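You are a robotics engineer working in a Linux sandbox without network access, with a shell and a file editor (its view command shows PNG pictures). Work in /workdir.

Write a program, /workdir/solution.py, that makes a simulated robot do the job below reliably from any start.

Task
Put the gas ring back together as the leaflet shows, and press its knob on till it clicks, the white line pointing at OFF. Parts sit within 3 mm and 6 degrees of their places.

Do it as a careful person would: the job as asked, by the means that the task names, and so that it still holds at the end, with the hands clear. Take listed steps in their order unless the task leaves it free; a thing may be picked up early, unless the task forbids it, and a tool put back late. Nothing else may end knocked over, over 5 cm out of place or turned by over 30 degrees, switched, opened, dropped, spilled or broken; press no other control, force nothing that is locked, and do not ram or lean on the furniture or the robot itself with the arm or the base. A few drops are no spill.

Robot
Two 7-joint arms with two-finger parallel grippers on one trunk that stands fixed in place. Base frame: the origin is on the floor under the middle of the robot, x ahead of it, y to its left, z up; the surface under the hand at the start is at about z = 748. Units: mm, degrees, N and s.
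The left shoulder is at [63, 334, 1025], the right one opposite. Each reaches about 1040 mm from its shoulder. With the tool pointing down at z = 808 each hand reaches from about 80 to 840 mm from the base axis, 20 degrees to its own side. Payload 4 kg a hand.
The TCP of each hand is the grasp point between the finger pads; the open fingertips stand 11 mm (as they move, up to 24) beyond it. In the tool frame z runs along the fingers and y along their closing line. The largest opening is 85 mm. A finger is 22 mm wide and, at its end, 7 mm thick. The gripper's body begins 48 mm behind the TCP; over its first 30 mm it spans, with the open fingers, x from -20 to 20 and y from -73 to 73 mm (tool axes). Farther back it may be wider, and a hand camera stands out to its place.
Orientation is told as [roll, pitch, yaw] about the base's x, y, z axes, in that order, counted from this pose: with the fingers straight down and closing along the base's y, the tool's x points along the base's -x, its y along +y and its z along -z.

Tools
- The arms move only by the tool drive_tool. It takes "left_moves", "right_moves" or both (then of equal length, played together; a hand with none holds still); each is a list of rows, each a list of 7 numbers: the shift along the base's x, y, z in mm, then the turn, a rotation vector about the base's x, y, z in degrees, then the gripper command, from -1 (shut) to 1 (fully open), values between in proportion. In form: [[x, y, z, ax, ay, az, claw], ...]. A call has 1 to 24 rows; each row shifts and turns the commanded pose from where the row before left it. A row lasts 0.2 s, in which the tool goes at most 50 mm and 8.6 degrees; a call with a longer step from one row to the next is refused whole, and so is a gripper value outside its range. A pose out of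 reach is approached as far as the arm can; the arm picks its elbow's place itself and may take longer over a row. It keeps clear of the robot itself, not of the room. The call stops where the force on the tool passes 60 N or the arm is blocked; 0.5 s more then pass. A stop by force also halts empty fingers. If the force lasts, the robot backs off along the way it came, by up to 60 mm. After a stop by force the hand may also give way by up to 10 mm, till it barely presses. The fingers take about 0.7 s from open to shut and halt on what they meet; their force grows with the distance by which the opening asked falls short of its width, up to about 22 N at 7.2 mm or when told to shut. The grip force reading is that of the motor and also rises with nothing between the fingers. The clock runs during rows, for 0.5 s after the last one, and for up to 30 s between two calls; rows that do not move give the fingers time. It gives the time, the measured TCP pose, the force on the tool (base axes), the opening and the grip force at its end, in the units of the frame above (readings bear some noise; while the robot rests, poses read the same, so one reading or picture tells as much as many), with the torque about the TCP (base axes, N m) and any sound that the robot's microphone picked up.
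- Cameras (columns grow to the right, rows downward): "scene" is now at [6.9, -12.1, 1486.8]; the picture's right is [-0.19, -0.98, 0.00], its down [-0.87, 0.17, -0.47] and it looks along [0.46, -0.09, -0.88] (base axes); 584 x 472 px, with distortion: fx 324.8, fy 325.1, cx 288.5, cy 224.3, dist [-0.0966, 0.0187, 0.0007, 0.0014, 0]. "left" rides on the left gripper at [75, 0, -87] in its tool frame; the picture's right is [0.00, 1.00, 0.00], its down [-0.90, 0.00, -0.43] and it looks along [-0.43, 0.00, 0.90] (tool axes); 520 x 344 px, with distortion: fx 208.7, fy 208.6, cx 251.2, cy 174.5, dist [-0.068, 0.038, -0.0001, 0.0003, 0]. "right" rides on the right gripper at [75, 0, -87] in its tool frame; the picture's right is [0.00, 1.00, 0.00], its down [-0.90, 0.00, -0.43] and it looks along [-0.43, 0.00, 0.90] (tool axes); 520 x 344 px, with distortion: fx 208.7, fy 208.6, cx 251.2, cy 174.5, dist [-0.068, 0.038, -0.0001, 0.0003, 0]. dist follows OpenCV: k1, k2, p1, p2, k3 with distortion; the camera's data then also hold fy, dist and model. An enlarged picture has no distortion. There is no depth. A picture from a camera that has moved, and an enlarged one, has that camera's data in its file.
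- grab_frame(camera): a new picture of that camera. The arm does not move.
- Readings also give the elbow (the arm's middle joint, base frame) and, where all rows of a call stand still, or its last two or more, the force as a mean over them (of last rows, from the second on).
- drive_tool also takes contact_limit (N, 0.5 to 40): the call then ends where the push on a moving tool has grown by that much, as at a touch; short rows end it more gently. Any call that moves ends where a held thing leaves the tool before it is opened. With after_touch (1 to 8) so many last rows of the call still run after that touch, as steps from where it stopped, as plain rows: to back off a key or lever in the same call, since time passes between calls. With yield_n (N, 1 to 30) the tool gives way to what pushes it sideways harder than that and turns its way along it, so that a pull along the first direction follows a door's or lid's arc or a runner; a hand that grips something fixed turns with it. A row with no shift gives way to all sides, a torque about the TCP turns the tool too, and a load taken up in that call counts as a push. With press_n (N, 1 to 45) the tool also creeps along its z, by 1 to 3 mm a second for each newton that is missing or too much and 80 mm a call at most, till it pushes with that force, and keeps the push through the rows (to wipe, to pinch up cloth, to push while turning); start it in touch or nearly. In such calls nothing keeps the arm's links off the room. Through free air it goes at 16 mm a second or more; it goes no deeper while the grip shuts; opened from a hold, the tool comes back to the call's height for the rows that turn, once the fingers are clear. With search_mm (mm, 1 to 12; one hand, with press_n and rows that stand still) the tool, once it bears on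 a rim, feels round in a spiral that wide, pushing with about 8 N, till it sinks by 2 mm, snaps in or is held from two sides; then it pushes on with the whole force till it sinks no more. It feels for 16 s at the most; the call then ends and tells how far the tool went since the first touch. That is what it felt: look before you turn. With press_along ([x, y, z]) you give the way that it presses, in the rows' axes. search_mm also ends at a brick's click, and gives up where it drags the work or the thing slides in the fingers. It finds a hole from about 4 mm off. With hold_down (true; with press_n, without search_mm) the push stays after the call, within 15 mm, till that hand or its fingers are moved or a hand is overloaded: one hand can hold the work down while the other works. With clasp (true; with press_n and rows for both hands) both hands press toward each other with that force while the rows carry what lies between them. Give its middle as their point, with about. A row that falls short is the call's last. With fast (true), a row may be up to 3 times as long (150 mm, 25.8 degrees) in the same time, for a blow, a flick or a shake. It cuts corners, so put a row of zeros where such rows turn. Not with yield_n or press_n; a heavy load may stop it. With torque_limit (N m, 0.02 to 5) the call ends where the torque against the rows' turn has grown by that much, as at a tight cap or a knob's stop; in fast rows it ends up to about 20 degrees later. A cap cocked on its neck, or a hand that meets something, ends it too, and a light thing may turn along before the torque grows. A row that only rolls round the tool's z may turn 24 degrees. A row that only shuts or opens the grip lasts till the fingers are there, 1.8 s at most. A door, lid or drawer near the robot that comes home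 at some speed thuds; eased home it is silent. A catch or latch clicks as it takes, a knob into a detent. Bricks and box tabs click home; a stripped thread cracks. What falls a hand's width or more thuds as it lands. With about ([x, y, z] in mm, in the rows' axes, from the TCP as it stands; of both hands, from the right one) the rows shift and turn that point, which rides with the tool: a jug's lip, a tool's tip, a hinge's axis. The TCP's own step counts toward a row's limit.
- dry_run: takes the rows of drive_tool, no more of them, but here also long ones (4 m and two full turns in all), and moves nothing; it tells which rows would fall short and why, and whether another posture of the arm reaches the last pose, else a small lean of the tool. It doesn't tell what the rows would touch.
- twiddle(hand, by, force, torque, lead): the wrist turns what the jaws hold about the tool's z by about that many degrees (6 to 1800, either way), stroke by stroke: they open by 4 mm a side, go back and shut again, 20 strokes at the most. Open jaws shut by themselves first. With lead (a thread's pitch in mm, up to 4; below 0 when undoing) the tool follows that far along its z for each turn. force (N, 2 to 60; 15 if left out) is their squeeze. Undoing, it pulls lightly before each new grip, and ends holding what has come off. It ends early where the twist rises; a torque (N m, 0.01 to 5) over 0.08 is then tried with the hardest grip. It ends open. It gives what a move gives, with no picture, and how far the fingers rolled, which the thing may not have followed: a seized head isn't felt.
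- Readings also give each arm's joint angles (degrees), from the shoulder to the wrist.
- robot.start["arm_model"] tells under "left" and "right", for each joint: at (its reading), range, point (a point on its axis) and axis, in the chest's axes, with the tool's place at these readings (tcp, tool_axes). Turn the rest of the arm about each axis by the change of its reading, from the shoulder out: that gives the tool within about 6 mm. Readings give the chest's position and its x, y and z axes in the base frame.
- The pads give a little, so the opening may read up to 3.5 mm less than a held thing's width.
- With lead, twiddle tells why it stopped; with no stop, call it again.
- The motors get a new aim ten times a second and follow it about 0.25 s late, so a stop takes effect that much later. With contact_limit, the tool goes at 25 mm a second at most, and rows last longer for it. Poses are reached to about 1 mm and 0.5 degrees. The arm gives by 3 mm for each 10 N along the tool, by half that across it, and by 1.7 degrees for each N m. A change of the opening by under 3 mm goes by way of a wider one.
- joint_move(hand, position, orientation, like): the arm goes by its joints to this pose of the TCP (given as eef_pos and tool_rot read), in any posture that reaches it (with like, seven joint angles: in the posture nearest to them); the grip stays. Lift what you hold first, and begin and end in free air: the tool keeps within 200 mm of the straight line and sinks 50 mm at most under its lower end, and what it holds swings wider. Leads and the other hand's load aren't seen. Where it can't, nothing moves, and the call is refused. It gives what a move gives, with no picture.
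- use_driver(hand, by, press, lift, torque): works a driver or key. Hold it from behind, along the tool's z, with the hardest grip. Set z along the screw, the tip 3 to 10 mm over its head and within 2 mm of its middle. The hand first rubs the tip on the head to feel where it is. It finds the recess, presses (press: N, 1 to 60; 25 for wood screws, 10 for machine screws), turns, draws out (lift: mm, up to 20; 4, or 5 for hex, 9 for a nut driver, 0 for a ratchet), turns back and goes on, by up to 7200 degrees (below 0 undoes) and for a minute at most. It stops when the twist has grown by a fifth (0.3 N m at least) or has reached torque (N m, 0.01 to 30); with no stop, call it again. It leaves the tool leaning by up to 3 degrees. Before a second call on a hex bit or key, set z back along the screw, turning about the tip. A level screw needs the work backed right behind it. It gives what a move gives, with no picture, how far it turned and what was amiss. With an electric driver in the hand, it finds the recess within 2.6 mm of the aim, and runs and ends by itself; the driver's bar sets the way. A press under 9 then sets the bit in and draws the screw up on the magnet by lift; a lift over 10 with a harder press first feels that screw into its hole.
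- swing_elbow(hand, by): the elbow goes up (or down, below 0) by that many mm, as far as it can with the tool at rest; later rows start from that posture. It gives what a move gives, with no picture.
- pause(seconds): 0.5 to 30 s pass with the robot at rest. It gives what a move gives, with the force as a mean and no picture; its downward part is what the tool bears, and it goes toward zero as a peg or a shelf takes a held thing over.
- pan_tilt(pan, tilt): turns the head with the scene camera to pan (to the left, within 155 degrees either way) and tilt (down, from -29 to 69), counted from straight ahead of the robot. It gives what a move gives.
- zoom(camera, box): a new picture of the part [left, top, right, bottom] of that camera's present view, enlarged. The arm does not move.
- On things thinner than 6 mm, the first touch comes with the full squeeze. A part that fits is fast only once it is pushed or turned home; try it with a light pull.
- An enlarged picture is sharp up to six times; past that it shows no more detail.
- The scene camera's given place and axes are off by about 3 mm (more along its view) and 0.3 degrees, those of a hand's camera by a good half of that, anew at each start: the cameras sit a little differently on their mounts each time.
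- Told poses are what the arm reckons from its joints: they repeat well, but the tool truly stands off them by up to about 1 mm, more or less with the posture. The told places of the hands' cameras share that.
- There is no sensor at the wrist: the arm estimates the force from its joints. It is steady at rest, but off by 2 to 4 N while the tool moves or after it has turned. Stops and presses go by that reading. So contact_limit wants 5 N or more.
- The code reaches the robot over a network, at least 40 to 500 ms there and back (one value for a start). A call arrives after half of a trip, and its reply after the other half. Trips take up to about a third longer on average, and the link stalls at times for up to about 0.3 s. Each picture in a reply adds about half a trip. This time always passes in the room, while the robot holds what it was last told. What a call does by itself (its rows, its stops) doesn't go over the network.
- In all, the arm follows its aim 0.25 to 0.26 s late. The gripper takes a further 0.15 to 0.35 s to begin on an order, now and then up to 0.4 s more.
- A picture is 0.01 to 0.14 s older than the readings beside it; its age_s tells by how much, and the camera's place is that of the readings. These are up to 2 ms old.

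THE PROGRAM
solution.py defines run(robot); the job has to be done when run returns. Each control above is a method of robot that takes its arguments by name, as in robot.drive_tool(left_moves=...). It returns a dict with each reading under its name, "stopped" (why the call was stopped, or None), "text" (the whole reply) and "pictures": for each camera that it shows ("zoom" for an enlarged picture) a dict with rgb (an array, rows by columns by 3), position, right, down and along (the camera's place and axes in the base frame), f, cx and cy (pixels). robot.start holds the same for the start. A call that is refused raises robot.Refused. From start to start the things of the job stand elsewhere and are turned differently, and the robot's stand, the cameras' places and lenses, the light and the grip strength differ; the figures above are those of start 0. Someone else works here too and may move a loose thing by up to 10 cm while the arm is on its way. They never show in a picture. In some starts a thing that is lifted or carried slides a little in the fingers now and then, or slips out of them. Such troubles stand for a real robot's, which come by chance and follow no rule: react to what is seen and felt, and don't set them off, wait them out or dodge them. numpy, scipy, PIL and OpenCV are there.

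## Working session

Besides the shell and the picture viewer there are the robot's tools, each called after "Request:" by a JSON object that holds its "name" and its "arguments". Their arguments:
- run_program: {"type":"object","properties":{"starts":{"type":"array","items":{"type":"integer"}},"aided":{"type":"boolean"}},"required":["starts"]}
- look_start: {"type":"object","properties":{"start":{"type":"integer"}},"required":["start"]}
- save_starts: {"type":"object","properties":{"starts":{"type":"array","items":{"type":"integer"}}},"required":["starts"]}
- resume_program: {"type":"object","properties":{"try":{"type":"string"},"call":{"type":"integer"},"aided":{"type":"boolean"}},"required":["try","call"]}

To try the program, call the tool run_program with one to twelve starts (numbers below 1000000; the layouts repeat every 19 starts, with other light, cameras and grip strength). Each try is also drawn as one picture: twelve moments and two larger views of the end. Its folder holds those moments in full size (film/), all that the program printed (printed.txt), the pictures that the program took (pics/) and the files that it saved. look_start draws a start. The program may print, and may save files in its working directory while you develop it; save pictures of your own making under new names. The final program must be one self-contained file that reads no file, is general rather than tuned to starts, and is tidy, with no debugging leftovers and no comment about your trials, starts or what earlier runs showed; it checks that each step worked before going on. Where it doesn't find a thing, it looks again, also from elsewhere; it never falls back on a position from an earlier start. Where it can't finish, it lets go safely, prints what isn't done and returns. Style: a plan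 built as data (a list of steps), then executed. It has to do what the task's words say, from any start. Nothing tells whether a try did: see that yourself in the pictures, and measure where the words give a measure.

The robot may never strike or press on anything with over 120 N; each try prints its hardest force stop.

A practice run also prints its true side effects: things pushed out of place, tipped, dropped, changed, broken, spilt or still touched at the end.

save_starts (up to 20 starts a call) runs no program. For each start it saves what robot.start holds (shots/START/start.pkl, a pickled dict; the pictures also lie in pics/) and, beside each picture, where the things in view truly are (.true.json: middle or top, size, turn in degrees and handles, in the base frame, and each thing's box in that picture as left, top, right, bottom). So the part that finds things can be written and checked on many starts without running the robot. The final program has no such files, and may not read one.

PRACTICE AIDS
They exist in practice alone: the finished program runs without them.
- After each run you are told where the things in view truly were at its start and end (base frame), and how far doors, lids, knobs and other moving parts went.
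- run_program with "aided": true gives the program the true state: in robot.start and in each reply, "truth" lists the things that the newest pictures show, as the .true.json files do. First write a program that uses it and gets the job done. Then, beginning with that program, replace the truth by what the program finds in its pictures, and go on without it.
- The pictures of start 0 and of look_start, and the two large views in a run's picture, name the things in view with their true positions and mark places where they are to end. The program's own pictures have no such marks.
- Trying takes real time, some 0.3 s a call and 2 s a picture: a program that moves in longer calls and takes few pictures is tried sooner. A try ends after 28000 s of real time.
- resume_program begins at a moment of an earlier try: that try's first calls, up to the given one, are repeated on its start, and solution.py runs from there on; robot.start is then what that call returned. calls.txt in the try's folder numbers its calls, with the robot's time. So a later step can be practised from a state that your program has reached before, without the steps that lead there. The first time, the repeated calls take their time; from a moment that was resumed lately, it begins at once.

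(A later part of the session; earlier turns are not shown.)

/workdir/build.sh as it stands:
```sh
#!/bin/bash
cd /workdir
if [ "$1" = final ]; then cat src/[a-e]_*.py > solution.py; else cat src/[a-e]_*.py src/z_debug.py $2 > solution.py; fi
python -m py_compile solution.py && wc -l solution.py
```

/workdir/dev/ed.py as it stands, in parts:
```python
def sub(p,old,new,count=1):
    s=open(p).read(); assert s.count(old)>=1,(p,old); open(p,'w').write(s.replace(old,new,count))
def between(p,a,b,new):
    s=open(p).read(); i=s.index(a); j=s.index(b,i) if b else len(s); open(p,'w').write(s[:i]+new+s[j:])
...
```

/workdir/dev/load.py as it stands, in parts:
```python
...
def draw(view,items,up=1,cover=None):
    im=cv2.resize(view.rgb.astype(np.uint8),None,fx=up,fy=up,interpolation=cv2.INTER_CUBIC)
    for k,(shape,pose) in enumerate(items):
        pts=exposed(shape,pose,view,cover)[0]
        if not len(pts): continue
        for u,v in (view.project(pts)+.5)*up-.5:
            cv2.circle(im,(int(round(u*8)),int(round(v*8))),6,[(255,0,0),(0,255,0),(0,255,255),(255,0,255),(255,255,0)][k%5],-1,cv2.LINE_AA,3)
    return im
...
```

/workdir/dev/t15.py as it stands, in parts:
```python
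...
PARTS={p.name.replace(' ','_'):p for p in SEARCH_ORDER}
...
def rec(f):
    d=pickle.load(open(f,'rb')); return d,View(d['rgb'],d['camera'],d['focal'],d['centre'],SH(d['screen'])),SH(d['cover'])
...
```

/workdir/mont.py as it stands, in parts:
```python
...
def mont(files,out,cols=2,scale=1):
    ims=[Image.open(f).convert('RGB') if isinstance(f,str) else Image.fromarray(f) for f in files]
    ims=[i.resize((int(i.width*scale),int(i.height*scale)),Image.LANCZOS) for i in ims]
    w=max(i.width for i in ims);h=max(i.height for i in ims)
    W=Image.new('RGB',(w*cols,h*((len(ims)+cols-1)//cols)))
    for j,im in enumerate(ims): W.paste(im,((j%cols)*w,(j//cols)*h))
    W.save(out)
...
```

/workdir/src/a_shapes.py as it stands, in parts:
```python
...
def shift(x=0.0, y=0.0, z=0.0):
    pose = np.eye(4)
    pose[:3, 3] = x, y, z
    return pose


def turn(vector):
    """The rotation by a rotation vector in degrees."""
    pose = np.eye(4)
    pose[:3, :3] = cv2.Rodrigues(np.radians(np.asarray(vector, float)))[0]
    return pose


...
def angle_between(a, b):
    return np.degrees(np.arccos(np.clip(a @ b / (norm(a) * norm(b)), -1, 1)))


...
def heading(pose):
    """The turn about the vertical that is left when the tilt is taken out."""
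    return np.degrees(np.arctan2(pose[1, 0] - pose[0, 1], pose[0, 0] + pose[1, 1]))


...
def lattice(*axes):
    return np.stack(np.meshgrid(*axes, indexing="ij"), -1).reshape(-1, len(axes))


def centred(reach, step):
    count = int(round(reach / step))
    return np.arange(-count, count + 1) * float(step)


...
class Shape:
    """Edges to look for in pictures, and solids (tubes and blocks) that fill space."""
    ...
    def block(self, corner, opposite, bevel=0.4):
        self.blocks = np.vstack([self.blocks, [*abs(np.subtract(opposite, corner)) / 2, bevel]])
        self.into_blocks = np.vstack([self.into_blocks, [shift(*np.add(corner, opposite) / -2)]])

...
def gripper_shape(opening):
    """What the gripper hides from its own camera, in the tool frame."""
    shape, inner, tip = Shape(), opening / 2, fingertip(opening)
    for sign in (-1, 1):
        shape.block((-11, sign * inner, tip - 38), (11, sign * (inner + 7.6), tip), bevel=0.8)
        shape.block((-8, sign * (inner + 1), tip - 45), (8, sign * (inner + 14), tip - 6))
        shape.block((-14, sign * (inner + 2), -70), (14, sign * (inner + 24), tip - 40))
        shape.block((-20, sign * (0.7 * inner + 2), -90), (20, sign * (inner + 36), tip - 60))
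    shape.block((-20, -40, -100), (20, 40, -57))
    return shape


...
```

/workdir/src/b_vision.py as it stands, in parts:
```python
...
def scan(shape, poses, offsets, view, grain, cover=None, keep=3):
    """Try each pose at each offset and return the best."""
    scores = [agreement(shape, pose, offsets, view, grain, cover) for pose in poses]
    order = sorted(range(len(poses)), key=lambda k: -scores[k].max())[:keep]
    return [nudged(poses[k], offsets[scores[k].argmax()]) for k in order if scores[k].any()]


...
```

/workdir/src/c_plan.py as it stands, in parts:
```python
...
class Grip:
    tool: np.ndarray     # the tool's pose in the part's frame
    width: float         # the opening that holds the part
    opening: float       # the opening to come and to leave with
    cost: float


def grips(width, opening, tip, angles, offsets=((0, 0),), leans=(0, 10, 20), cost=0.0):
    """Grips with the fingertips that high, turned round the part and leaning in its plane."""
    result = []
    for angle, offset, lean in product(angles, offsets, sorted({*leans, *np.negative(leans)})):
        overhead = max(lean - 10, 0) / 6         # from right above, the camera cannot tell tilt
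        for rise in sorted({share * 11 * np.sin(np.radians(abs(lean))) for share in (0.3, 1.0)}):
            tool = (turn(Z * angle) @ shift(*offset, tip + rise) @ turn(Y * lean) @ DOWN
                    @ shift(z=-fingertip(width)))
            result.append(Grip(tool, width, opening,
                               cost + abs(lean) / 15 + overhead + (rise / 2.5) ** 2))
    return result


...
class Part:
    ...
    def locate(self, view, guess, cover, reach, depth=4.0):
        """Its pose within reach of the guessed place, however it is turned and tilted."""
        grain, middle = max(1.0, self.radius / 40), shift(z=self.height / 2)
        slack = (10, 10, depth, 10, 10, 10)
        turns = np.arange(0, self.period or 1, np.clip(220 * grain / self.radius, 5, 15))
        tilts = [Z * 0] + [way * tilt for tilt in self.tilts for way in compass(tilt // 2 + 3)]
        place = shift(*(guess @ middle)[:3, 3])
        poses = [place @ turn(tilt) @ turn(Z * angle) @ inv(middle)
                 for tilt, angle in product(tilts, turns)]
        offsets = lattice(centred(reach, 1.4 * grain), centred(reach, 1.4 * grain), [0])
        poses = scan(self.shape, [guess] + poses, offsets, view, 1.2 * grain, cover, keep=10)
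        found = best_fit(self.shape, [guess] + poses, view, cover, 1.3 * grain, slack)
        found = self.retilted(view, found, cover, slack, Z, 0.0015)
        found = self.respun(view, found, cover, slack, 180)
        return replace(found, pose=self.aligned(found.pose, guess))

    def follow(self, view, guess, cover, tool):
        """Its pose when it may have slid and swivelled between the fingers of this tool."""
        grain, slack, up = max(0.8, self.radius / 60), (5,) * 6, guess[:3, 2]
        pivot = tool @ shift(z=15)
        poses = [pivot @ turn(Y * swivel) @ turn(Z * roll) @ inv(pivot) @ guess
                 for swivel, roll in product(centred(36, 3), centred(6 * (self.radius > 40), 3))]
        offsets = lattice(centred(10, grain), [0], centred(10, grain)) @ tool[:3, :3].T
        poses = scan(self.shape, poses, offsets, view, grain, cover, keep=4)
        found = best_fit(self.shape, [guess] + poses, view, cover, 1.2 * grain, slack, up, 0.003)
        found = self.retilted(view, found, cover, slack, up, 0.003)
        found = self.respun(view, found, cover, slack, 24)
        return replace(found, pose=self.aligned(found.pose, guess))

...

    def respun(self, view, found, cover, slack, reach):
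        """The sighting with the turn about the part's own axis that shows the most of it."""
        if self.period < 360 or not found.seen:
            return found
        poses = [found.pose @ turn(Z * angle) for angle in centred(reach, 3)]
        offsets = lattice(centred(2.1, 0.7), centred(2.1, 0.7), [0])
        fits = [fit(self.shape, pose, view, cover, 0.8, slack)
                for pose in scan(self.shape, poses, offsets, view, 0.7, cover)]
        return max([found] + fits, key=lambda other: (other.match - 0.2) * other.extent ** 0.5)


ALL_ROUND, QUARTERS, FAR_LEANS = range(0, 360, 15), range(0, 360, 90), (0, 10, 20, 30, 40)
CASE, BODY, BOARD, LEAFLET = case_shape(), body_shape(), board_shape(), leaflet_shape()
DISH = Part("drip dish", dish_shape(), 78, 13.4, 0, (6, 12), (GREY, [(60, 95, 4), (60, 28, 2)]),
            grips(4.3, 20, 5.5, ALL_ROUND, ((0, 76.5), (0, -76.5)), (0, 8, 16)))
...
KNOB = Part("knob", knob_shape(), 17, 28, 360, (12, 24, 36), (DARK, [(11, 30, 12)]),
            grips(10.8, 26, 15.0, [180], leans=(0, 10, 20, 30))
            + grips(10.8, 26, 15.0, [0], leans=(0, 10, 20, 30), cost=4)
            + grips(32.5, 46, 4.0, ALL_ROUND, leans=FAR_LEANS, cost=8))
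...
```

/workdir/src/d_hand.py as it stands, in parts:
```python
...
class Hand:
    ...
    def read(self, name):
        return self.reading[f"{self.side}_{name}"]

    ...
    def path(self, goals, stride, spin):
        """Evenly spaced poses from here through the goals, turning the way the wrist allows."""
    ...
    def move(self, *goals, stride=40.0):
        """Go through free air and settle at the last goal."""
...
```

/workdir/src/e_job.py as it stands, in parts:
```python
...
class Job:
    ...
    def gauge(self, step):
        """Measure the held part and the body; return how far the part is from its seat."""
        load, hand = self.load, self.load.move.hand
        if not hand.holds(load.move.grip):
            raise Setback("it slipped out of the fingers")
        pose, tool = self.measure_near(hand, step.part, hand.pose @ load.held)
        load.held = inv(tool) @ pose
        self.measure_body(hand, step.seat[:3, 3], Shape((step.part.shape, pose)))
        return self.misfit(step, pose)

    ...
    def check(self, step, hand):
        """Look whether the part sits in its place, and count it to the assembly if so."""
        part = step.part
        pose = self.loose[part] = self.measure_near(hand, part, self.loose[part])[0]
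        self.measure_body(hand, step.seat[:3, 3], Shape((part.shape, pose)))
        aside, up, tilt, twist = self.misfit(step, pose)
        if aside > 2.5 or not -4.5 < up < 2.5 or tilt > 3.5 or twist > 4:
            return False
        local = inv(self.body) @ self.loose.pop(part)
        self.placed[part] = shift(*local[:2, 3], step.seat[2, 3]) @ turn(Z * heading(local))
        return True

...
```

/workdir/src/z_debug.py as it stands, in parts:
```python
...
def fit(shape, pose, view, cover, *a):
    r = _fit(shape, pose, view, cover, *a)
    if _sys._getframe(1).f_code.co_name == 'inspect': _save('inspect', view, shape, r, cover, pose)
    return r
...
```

```bash
cd /workdir && cat dev/t15.py dev/t17.py dev/ed.py lg.sh ctx.sh; ls runs | tail -20; df -h /workdir | tail -1
```

```text
exec(open('/workdir/dev/load.py').read())
exec(open('/workdir/src/c_plan.py').read())
PARTS={p.name.replace(' ','_'):p for p in SEARCH_ORDER}
def SH(d):
    if d is None: return None
    s=Shape(); s.__dict__.update(d); return s
def rec(f):
    d=pickle.load(open(f,'rb')); return d,View(d['rgb'],d['camera'],d['focal'],d['centre'],SH(d['screen'])),SH(d['cover'])
if __name__=='__main__':
  for f in sorted(glob.glob(f'/workdir/runs/{sys.argv[1]}/dbg/v*_{sys.argv[2]}*.pkl')):
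    kind,name=os.path.basename(f)[5:-4].split('_',1); part=PARTS[name]; d,v,cover=rec(f)
    if kind=='locate' and d['match']<0.3: continue
    scene=v.eye[2]>1300
    r=part.follow(v,d['guess'],cover,v.camera@inv(MOUNT)) if kind=='follow' else part.locate(v,d['guess'],cover,14,4 if scene else 8)
    st,sp=difference(part.aligned(r.pose,d['pose']),d['pose'])
    if norm(st)>(4 if scene else 1) or norm(sp)>2.5 or r.match<d['match']-.04:
        print(f[14:-4],'S' if scene else 'H',f"old {d['match']:.2f} new {r.match:.2f} tilt {angle_between(d['pose'][:3,2],Z):.1f}->{angle_between(r.pose[:3,2],Z):.1f}",st,sp,'dguess',difference(part.aligned(r.pose,d['guess']),d['guess'])[1],flush=True)
exec(open('/workdir/dev/t15.py').read().split("if __name__")[0])
def mask(v,shape):
    h,w=v.rgb.shape[:2]; px=lattice(np.arange(0,h,2),np.arange(0,w,2))[:,::-1]
    pts=apply(v.camera,np.c_[(px-v.centre)/v.focal,np.ones(len(px))]*200)
    m=shape.hides(pts,v.eye,1.5).reshape(len(range(0,h,2)),-1).astype(np.uint8)
    m=cv2.resize(m,(w,h),interpolation=cv2.INTER_NEAREST); im=(255*(v.rgb/255)**.5).astype(np.uint8).copy()
    cs,_=cv2.findContours(m,cv2.RETR_LIST,cv2.CHAIN_APPROX_NONE); cv2.drawContours(im,cs,-1,(0,255,0),1); return im
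R='/workdir/runs/012_start6/dbg/'
G=lambda p,k:sorted(glob.glob(p))[k]
fs=[(R+'v045_follow_burner_head.pkl',56),(G('/workdir/runs/012_start12/dbg/*follow_knob.pkl',3),11),(G(R+'*follow_pan_support.pkl',2),69),(G(R+'*follow_trivet.pkl',2),6),(G(R+'*follow_pan_support.pkl',0),85),(G(R+'*follow_knob.pkl',0),26)]
ims=[]
for f,o in fs:
    d,v,c=rec(f); tool=inv(v.screen.into_blocks[-1])@shift(z=74)
    ims.append(mask(v,Shape((gripper_shape(o),tool))))
mont(ims,'/tmp/m.png',3,1.15)
def sub(p,old,new,count=1):
    s=open(p).read(); assert s.count(old)>=1,(p,old); open(p,'w').write(s.replace(old,new,count))
def between(p,a,b,new):
    s=open(p).read(); i=s.index(a); j=s.index(b,i) if b else len(s); open(p,'w').write(s[:i]+new+s[j:])
A,B,C,D,E,ZZ=['/workdir/src/'+n for n in('a_shapes.py','b_vision.py','c_plan.py','d_hand.py','e_job.py','z_debug.py')]
#!/bin/bash
# lg.sh RUN [from-pattern] : compact log
grep -v -E 'see v[0-9]+_thing match .* seen (1.00|0.9[01]) .*tilt 0.0' runs/$1/log.txt | sed -E 's/ +/ /g; s/\[ /[/g; s/ \]/]/g; s/q \[[^]]*\] //' | cut -c1-${W:-210}
#!/bin/bash
# ctx.sh RUN pattern before after
W=${W:-190} ./lg.sh $1 | grep -v 'thing match' | grep -B${3:-6} -A${4:-0} -E "$2" | sed -E 's/ elb [0-9]+//; s/\{.contact_limit.: ([0-9]+)\}/cl\1/'
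010_start4
010_start5
010_start6
010_start7
010_start8
010_start9
011_start14
011_start9
012_start1
012_start12
012_start15
012_start16
012_start17
012_start18
012_start2
012_start3
012_start4
012_start5
012_start6
012_start8
/dev/vda        252G  7.4G   74G  10% /
```

```bash
cd /workdir && python - <<'EOF'
exec(open('/workdir/dev/ed.py').read())
sub(C,"""        found = self.respun(view, found, cover, slack, 180)
""","""        found = self.respun(view, found, cover, slack, 180, guess, 0.0)
""")
sub(C,"""        found = self.respun(view, found, cover, slack, 24)
""","""        found = self.respun(view, found, cover, slack, 24, guess, 0.006)
""")
between(C,"    def respun(","\n\nALL_ROUND",'''    def respun(self, view, found, cover, slack, reach, guess, bias):
        """The sighting with the turn about the part's own axis that shows the most of it.

        The bias counts against each of the first degrees of turn away from the guess."""
        def merit(sighting):
            away = min(abs(heading(inv(guess) @ sighting.pose)), 8)
            return (sighting.match - 0.2) * sighting.extent ** 0.5 * (1 - bias * away)

        if self.period < 360 or not found.seen:
            return found
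        poses = [found.pose @ turn(Z * angle) for angle in centred(reach, 3)]
        offsets = lattice(centred(2.1, 0.7), centred(2.1, 0.7), [0])
        fits = [fit(self.shape, pose, view, cover, 0.8, slack)
                for pose in scan(self.shape, poses, offsets, view, 0.7, cover)]
        return max([found] + fits, key=merit)
''')
sub(A,"shape.block((-20, -40, -100), (20, 40, -57))","shape.block((-20, -40, -100), (20, 40, -56))")
EOF
cat dev/load.py | head -40; W=170 ./lg.sh 012_start6 | grep -E 'follow_burner_head|misfit.*head' | head -30;  W=170 ./lg.sh 012_start12 | grep -E 'follow_knob|misfit.*knob|MOVE knob' | head -40
```

```text
import sys,pickle,glob,time,json
sys.path.insert(0,'/workdir')
from mont import mont
import os
for f in sorted(glob.glob('/workdir/src/[ab]_*.py')): exec(compile(open(f).read(),f,'exec'))
np.set_printoptions(precision=2,suppress=True,linewidth=160)
def V(p,screen=None): return View(p['rgb'],camera_pose(p),p['f'],(p['cx'],p['cy']),screen)
def draw(view,items,up=1,cover=None):
    im=cv2.resize(view.rgb.astype(np.uint8),None,fx=up,fy=up,interpolation=cv2.INTER_CUBIC)
    for k,(shape,pose) in enumerate(items):
        pts=exposed(shape,pose,view,cover)[0]
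        if not len(pts): continue
        for u,v in (view.project(pts)+.5)*up-.5:
            cv2.circle(im,(int(round(u*8)),int(round(v*8))),6,[(255,0,0),(0,255,0),(0,255,255),(255,0,255),(255,255,0)][k%5],-1,cv2.LINE_AA,3)
    return im
STARTS=[0,2,4,6,7,8,9,12,13,14,15,17]
def D(s): return pickle.load(open(f'/workdir/runs/007_start{s}/out.pkl','rb'))
import inspect
NAMES={'body':'gas ring body','dish':'drip dish','head':'burner head','crown':'flame crown','cap':'burner cap','support':'pan support','trivet':'coffee pot trivet','knob':'gas knob'}
HEIGHT=dict(dish=13.5,head=22,crown=17,cap=11,support=62,trivet=12,knob=28)
def true_pose(name,truth):
    t=[t for t in truth if t['name']==NAMES[name]][0]; c=np.array(t['centre'],float)
    if name=='body': return shift(c[0],c[1],820)@turn(Z*(t['yaw']+90))@shift(27)
    T=shift(*c)@turn(Z*(t['yaw']+{'support':45,'knob':90}.get(name,0)))@shift(-8.5 if name=='head' else 0,0,-HEIGHT[name]/2)
    return T
def LOG(r): return pickle.load(open(f'/workdir/runs/{r}_start1/log.pkl','rb'))
def allpts(shape,pose,eye):
    eye=apply(inv(pose),eye); e=shape.edges; rods=e[e[:,9]>0]; t,r=rods[:,3:6],rods[:,9:10]
    s=eye-rods[:,:3]; s-=t*(s*t).sum(1,keepdims=True); d=np.maximum(norm(s,axis=1,keepdims=True),r+1e-6)
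    rows=[e[e[:,9]==0]]; ok=[np.ones(len(rows[0]),bool)]
    for side in(-1,1):
        n=(s*r+side*np.cross(t,s)*np.sqrt(d**2-r**2))/d**2; g=rods.copy(); g[:,:3]+=r*n; rows.append(g); ok.append((n*rods[:,6:9]).sum(1)>=.7*norm(rods[:,6:9],axis=1))
    rows=np.vstack(rows); ok=np.concatenate(ok)&~shape.hides(rows[:,:3],eye)
    return apply(pose,rows[:,:3]),rows[:,3:6]@pose[:3,:3].T,rows[:,10],ok
def tune(build,free,views,poses,blurs=(2.5,1.5,1.2,1,1,1),sd=(.7,.3),dims=None):
    """each view has its own pose, tied to the given one by sd"""
    fn=getattr(build,'__wrapped__',build)
    dims={**{k:p.default for k,p in inspect.signature(fn).parameters.items()},**(dims or {})}; d0=dict(dims); poses=list(poses); p0=list(poses); k=len(free); n=len(views)
    for b in blurs:
      for it in range(3):
[101.8] misfit attempt carry_out burner head [423.33 -80.31 0.31 113.11]
[106.2] see v042_follow_burner_head match 0.73 seen 0.98 [456.72 -283.74 749.45] yaw 156.8 tilt 0.3 d [-0.1 -0.52 0.38] [-0.27 -0.06 -0.16]
[115.4] see v043_follow_burner_head match 0.74 seen 0.75 [505.13 138.04 875.34] yaw -90.1 tilt 0.4 d [-0.35 0.7 -0.3] [0.01 -0.29 0.14]
[115.4] misfit gauge place burner head [1.62 44.74 0.43 0.12]
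[117.2] see v045_follow_burner_head match 0.75 seen 0.75 [506.32 137.53 863.75] yaw -108.2 tilt 0.1 d [0.39 0.08 0.13] [0.13 0. -18.12]
[117.2] misfit gauge line_up burner head [1.3 33.15 0.07 18.23]
[119.2] see v047_follow_burner_head match 0.73 seen 0.75 [505.8 137.66 862.72] yaw -65.0 tilt 0.1 d [-0.32 -0.05 -0.46] [0.05 0.12 24.95]
[119.2] misfit gauge line_up burner head [1.42 32.11 0.26 24.9]
[121.6] see v049_follow_burner_head match 0.75 seen 0.73 [505.79 137.23 861.12] yaw -89.6 tilt 0.2 d [-0.03 0.07 0.06] [-0.17 -0.01 0.03]
[121.6] misfit gauge line_up burner head [1.13 30.52 0.25 0.35]
[123.2] see v051_follow_burner_head match 0.75 seen 0.74 [505. 137.08 859.96] yaw -92.7 tilt 0.1 d [0.18 -0.41 0.15] [-0.05 -0.11 -2.46]
[123.2] misfit gauge line_up burner head [0.54 29.36 0.3 2.67]
[128.4] see v053_follow_burner_head match 0.60 seen 0.70 [506.23 136.82 842.78] yaw -105.4 tilt 26.6 d [-2.14 -1.39 1.17] [-20.49 17.82 -14.58]
[128.4] misfit gauge lower burner head [1.3 12.18 26.53 15.44]
[128.4] see v055_follow_burner_head match 0.57 seen 0.71 [506.37 136.94 842.9] yaw -111.4 tilt 26.2 d [0.14 0.25 0.1] [-1.74 -2.05 -5.33]
[128.4] misfit gauge place burner head [1.48 12.31 26.01 21.39]
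[132.7] see v057_follow_burner_head match 0.60 seen 0.71 [502.04 135.06 865.63] yaw -105.4 tilt 26.7 d [-0.41 -0.16 0.14] [1.76 2.2 5.36]
[132.7] misfit gauge place burner head [3.34 35.02 26.51 15.4]
[174.4] misfit attempt carry_out burner head [423.27 -82.17 0.22 113.74]
[178.5] see v070_follow_burner_head match 0.62 seen 0.95 [456.38 -283.81 747.77] yaw 156.4 tilt 0.1 d [0. -0.18 0.58] [-0.2 0.16 -0.02]
[188.7] see v071_follow_burner_head match 0.64 seen 0.72 [506.74 138.63 872.73] yaw -69.2 tilt 0.3 d [-0.36 0.07 -0.34] [-0.26 -0.3 21.14]
[188.7] misfit gauge place burner head [3.34 44.06 0.43 20.99]
[190.6] see v073_follow_burner_head match 0.68 seen 0.74 [506.39 137.01 861.73] yaw -105.9 tilt 0.5 d [0.2 0.29 0.05] [0.33 0.05 -15.64]
[190.6] misfit gauge line_up burner head [1.72 33.68 0.39 15.75]
[192.6] see v075_follow_burner_head match 0.67 seen 0.74 [505.83 137.04 859.62] yaw -101.4 tilt 0.4 d [0.05 0.25 0.16] [0.13 0.04 -10.99]
[192.6] misfit gauge line_up burner head [1.67 31.19 0.22 11.27]
[194.4] see v077_follow_burner_head match 0.64 seen 0.75 [505.69 136.24 858.05] yaw -87.6 tilt 0.3 d [-0.31 0. 0.47] [0.02 0.17 2.6]
[194.4] misfit gauge line_up burner head [0.87 29.49 0.39 2.56]
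[196.0] see v079_follow_burner_head match 0.62 seen 0.73 [504.92 137. 857.24] yaw -89.0 tilt 0.6 d [0.08 -0.2 -0.04] [-0.1 0.08 1.44]
[196.0] misfit gauge line_up burner head [1.48 29.13 0.11 1.16]
[322.2] MOVE knob left gripcost 4.7 w 10.8 pick [261.57 412.95 800.82] -148 [-5. 8.] strain 2.6 crowd 0.0 place 0 [0. -10.] strain 2.7 crowd 1.2 cpu 0.1
[329.9] misfit attempt carry_out knob [338. -63.55 0.24 147.99]
[334.3] see v104_follow_knob match 0.86 seen 0.77 [255.99 409.92 759.38] yaw -147.2 tilt 0.1 d [0.23 -0.04 0.35] [-0.32 -0.16 0.94]
[346.5] see v105_follow_knob match 0.85 seen 0.29 [264.77 72.76 868.61] yaw -2.9 tilt 0.7 d [0.04 0.21 0.44] [-0.64 -0.11 -2.88]
[346.5] misfit gauge place knob [0.61 46.75 0.86 2.92]
[349.1] see v107_follow_knob match 0.81 seen 0.30 [265.87 73.52 841.11] yaw 0.1 tilt 0.7 d [-0.24 0.13 0.49] [0.33 -0.1 0.23]
[349.1] misfit gauge line_up knob [1.46 19.25 0.5 0.05]
[351.2] see v108_follow_knob match 0.84 seen 0.29 [265.93 73.24 839.13] yaw 3.2 tilt 0.4 d [-0.07 -0.3 -0.37] [0.05 -0. 3.08]
[351.2] misfit gauge line_up knob [1.26 17.27 0.24 3.15]
[353.4] see v109_follow_knob match 0.84 seen 0.28 [265.92 72.92 837.56] yaw 2.7 tilt 0.1 d [0.09 -0.11 -0.1] [-0.09 0.03 2.44]
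[353.4] misfit gauge line_up knob [1.03 15.7 0.1 2.71]
[355.5] see v110_follow_knob match 0.83 seen 0.30 [265.58 72.42 836.34] yaw -5.4 tilt 0.1 d [-0.22 -0.17 -0.25] [0.05 -0.01 -5.56]
[355.5] misfit gauge line_up knob [0.48 14.48 0.1 5.41]
[358.5] see v111_follow_knob match 0.84 seen 0.29 [265.12 72.45 833.76] yaw 0.5 tilt 0.3 d [0.13 0.46 0.1] [0.26 0.04 2.91]
[358.5] misfit gauge lower knob [0.15 11.9 0.18 0.43]
[361.2] see v112_follow_knob match 0.83 seen 0.29 [265.23 72.27 833.75] yaw -2.4 tilt 0.1 d [0.09 0.07 -0.04] [-0.12 0.07 -2.82]
[361.2] misfit gauge place knob [0.11 11.89 0.11 2.47]
[363.6] see v113_follow_knob match 0.82 seen 0.30 [265.65 72.55 841.62] yaw -2.0 tilt 0.1 d [-0.26 0.03 -0.01] [-0.09 -0.05 0.45]
[363.6] misfit gauge place knob [0.61 19.76 0.19 2.]
[365.7] see v114_follow_knob match 0.85 seen 0.29 [265.75 72.67 840.95] yaw 0.1 tilt 0.1 d [0.15 0.02 0.27] [0.06 -0.01 0.2]
[365.7] misfit gauge line_up knob [0.75 19.09 0.08 0.13]
[367.8] see v115_follow_knob match 0.85 seen 0.29 [265.55 72.79 838.74] yaw 5.2 tilt 0.2 d [-0.31 -0.19 -0.2] [0.04 -0.03 5.15]
[367.8] misfit gauge line_up knob [0.67 16.89 0.03 5.2]
[370.0] see v116_follow_knob match 0.84 seen 0.28 [265.69 72.21 837.69] yaw 0.0 tilt 0.2 d [0.18 0.05 -0.18] [-0.01 0.1 -0.11]
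[370.0] misfit gauge line_up knob [0.58 15.83 0.09 0.02]
[373.2] see v117_follow_knob match 0.83 seen 0.30 [265.4 72.18 833.87] yaw -8.9 tilt 0.3 d [-0.13 0.06 -0.15] [0.08 0.02 -8.42]
[373.2] misfit gauge lower knob [0.3 12.01 0.2 8.96]
[375.9] see v118_follow_knob match 0.83 seen 0.28 [264.92 72.37 834.12] yaw -4.9 tilt 0.6 d [-0.45 0.24 0.43] [0.13 -0.26 0.61]
[375.9] misfit gauge place knob [0.21 12.27 0.37 4.89]
[378.2] see v119_follow_knob match 0.84 seen 0.29 [265.11 72.25 841.66] yaw 1.6 tilt 0.5 d [0.32 0.04 -0.18] [-0.04 0.07 6.49]
[378.2] misfit gauge place knob [0.03 19.81 0.33 1.57]
[380.3] see v120_follow_knob match 0.84 seen 0.29 [265.22 71.82 840.72] yaw 0.1 tilt 0.2 d [0.14 -0.15 0.18] [0.01 0.08 -0.11]
[380.3] misfit gauge line_up knob [0.48 18.86 0.2 0.05]
[383.8] see v121_follow_knob match 0.83 seen 0.27 [265.17 72.18 833.54] yaw -5.3 tilt 0.2 d [0.22 0.07 -0.43] [-0.1 0.01 -5.37]
[383.8] misfit gauge lower knob [0.13 11.69 0.31 5.37]
[386.6] see v122_follow_knob match 0.85 seen 0.28 [264.79 71.8 833.35] yaw -2.0 tilt 0.4 d [-0.14 -0.14 -0.21] [-0.17 -0.1 0.4]
[386.6] misfit gauge place knob [0.61 11.49 0.2 2.]
[388.9] see v123_follow_knob match 0.81 seen 0.30 [264.78 72.47 842.13] yaw 1.7 tilt 0.5 d [-0.45 0.54 0.02] [0.03 -0.09 3.24]
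[388.9] misfit gauge place knob [0.38 20.27 0.25 1.69]
[391.0] see v124_follow_knob match 0.83 seen 0.31 [265.16 72.34 840.04] yaw -4.7 tilt 0.2 d [0.33 -0.24 -0.33] [0.21 0.09 -5.06]
```

```bash
cd /workdir && cat > dev/t18.py <<'EOF'
exec(open('/workdir/dev/t15.py').read().split("if __name__")[0])
for run,name,o,true,lo,hi in (('012_start6','burner_head',56,-90,43,80),('012_start12','knob',11,0,105,130)):
    part=PARTS[name]
    for f in sorted(glob.glob(f'/workdir/runs/{run}/dbg/v*_follow_{name}.pkl')):
        n=int(os.path.basename(f)[1:4])
        if not lo<=n<=hi or n==70: continue
        d,v,c=rec(f); tool=inv(v.screen.into_blocks[-1])@shift(z=74)
        v.screen=Shape((gripper_shape(o),tool))
        r=part.follow(v,d['guess'],c,tool)
        print(os.path.basename(f)[:5],f"guess {heading(d['guess']):.1f} old {heading(d['pose']):.1f} new {heading(r.pose):.1f} match {r.match:.2f} seen {r.seen:.2f} tilt {angle_between(r.pose[:3,2],Z):.1f}")
EOF
python dev/t18.py
```

```text
v043_ guess -90.2 old -90.1 new -90.2 match 0.71 seen 0.94 tilt 0.5
v045_ guess -90.1 old -108.2 new -90.2 match 0.72 seen 0.94 tilt 0.2
v047_ guess -90.0 old -65.0 new -72.2 match 0.72 seen 0.95 tilt 0.1
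v049_ guess -89.7 old -89.6 new -96.7 match 0.74 seen 0.94 tilt 0.2
v051_ guess -90.2 old -92.7 new -97.1 match 0.74 seen 0.94 tilt 0.2
v053_ guess -90.6 old -105.4 new -94.7 match 0.57 seen 0.93 tilt 26.6
v055_ guess -105.4 old -111.4 new -94.9 match 0.55 seen 0.93 tilt 26.4
v057_ guess -111.4 old -105.4 new -94.8 match 0.55 seen 0.93 tilt 26.5
v071_ guess -90.3 old -69.2 new -90.2 match 0.65 seen 0.94 tilt 0.2
v073_ guess -90.3 old -105.9 new -111.1 match 0.68 seen 0.94 tilt 0.3
v075_ guess -90.4 old -101.4 new -95.9 match 0.66 seen 0.94 tilt 0.4
v077_ guess -90.2 old -87.6 new -84.8 match 0.60 seen 0.94 tilt 0.2
v079_ guess -90.4 old -89.0 new -87.5 match 0.61 seen 0.94 tilt 0.7
v105_ guess -0.0 old -2.9 new -0.7 match 0.88 seen 0.54 tilt 0.7
v107_ guess -0.2 old 0.1 new 2.1 match 0.86 seen 0.54 tilt 0.6
v108_ guess 0.1 old 3.2 new 1.8 match 0.87 seen 0.54 tilt 0.3
v109_ guess 0.3 old 2.7 new -0.7 match 0.86 seen 0.54 tilt 0.1
v110_ guess 0.2 old -5.4 new -3.1 match 0.89 seen 0.54 tilt 0.1
v111_ guess -2.5 old 0.5 new -0.5 match 0.87 seen 0.54 tilt 0.1
v112_ guess 0.4 old -2.4 new -0.1 match 0.88 seen 0.54 tilt 0.1
v113_ guess -2.4 old -2.0 new -0.3 match 0.85 seen 0.54 tilt 0.2
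v114_ guess -0.0 old 0.1 new 1.6 match 0.87 seen 0.54 tilt 0.1
v115_ guess 0.1 old 5.2 new 1.4 match 0.87 seen 0.54 tilt 0.1
v116_ guess 0.2 old 0.0 new -3.0 match 0.88 seen 0.54 tilt 0.2
v117_ guess -0.5 old -8.9 new -3.6 match 0.87 seen 0.54 tilt 0.2
v118_ guess -5.5 old -4.9 new -0.9 match 0.85 seen 0.56 tilt 0.8
v119_ guess -4.9 old 1.6 new -0.6 match 0.87 seen 0.54 tilt 0.3
v120_ guess 0.2 old 0.1 new -1.6 match 0.88 seen 0.54 tilt 0.3
v121_ guess 0.0 old -5.3 new -1.8 match 0.87 seen 0.54 tilt 0.3
v122_ guess -2.4 old -2.0 new 0.7 match 0.87 seen 0.54 tilt 0.2
v123_ guess -1.5 old 1.7 new 1.6 match 0.85 seen 0.54 tilt 0.3
v124_ guess 0.4 old -4.7 new 0.3 match 0.85 seen 0.54 tilt 0.2
v125_ guess -0.1 old 3.5 new 4.7 match 0.83 seen 0.57 tilt 0.3
v126_ guess 0.2 old 0.4 new 1.8 match 0.86 seen 0.54 tilt 0.2
v127_ guess 0.4 old 3.4 new 1.4 match 0.83 seen 0.55 tilt 0.7
v128_ guess 1.9 old -1.1 new 0.3 match 0.86 seen 0.54 tilt 0.2
v129_ guess -1.7 old 1.6 new -0.4 match 0.84 seen 0.57 tilt 0.2
```

```bash
cd /workdir && cat > dev/t19.py <<'EOF'
exec(open('/workdir/dev/t15.py').read().split("if __name__")[0])
ims=[]
for run,name,o,ns in (('012_start6','burner_head',56,(47,73)),('012_start12','knob',11,(117,125))):
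    part=PARTS[name]
    for n in ns:
        f=glob.glob(f'/workdir/runs/{run}/dbg/v{n:03d}_follow_{name}.pkl')[0]
        d,v,c=rec(f); tool=inv(v.screen.into_blocks[-1])@shift(z=74)
        v.screen=Shape((gripper_shape(o),tool))
        r=part.follow(v,d['guess'],c,tool)
        ims.append(v.rgb.astype(np.uint8)); ims.append(draw(v,[(part.shape,r.pose)],1,c))
mont(ims,'/tmp/m.png',2,1.3)
EOF
python dev/t19.py
```

```text
(no output)
```

View /tmp/m.png

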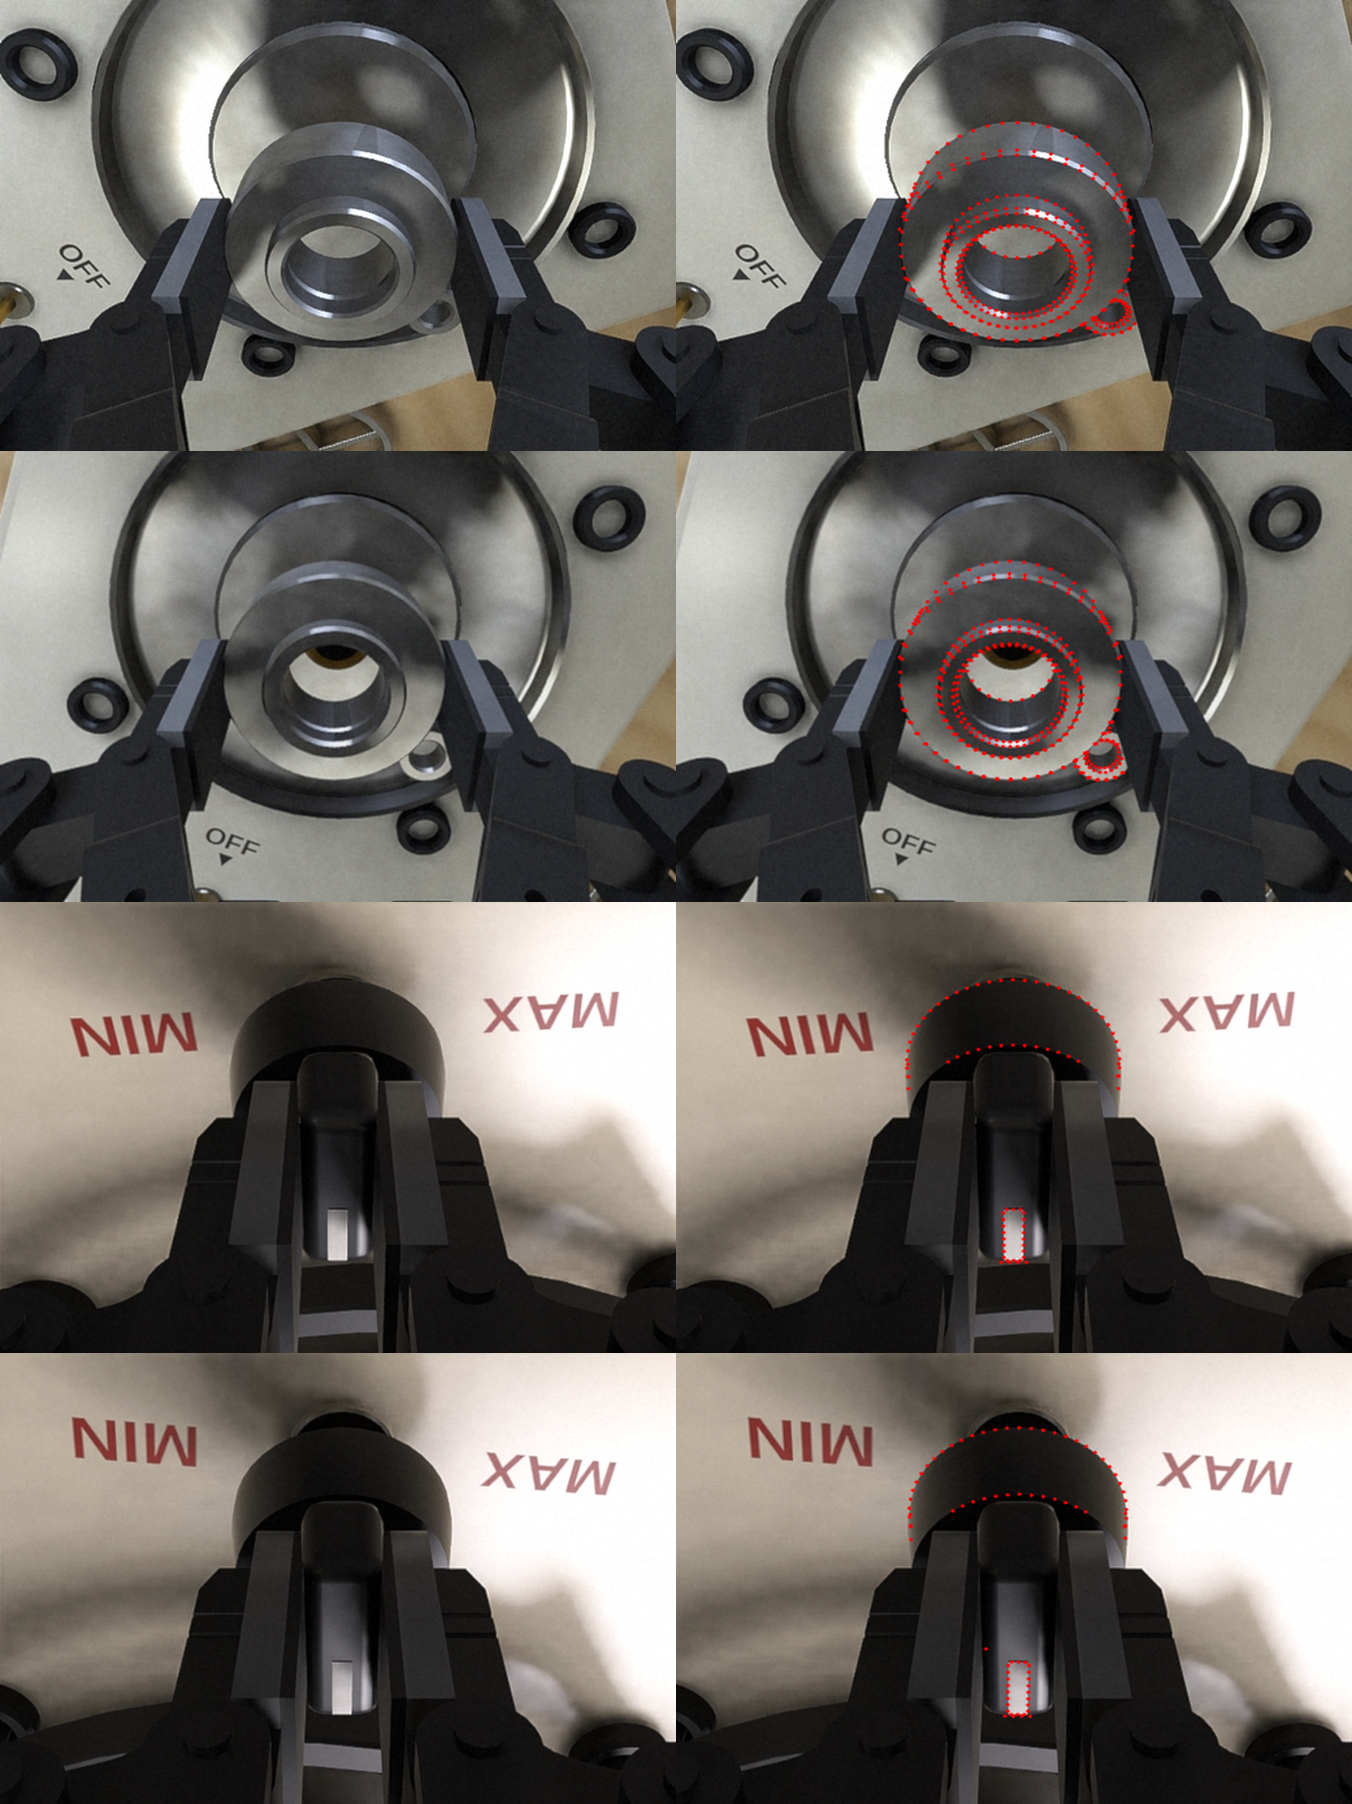

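```bash
cd /workdir && python - <<'EOF'
exec(open('/workdir/dev/ed.py').read())
sub(C,"""    cost: float

""","""    cost: float
    flat: bool           # whether the pads lie on flat faces, which turns the part square to them

""")
sub(C,"leans=(0, 10, 20), cost=0.0):","leans=(0, 10, 20), cost=0.0, flat=False):")
sub(C,"cost + abs(lean) / 15 + overhead + (rise / 2.5) ** 2))","cost + abs(lean) / 15 + overhead + (rise / 2.5) ** 2, flat))")
sub(C,"grips(10.8, 26, 15.0, [180], leans=(0, 10, 20, 30))","grips(10.8, 26, 15.0, [180], leans=(0, 10, 20, 30), flat=True)")
sub(C,"grips(10.8, 26, 15.0, [0], leans=(0, 10, 20, 30), cost=4)","grips(10.8, 26, 15.0, [0], leans=(0, 10, 20, 30), cost=4, flat=True)")
sub(E,"""        load.held = inv(tool) @ pose
""","""        if load.move.grip.flat:
            pose = pose @ turn(Z * heading(inv(pose) @ tool @ inv(load.move.grip.tool)))
        load.held = inv(tool) @ pose
""")
sub(E,"or tilt > 3.5 or twist > 4:\n            return False","or tilt > 4.5 or twist > 4.5:\n            return False")
EOF
./build.sh
```

```text
1592 solution.py
```

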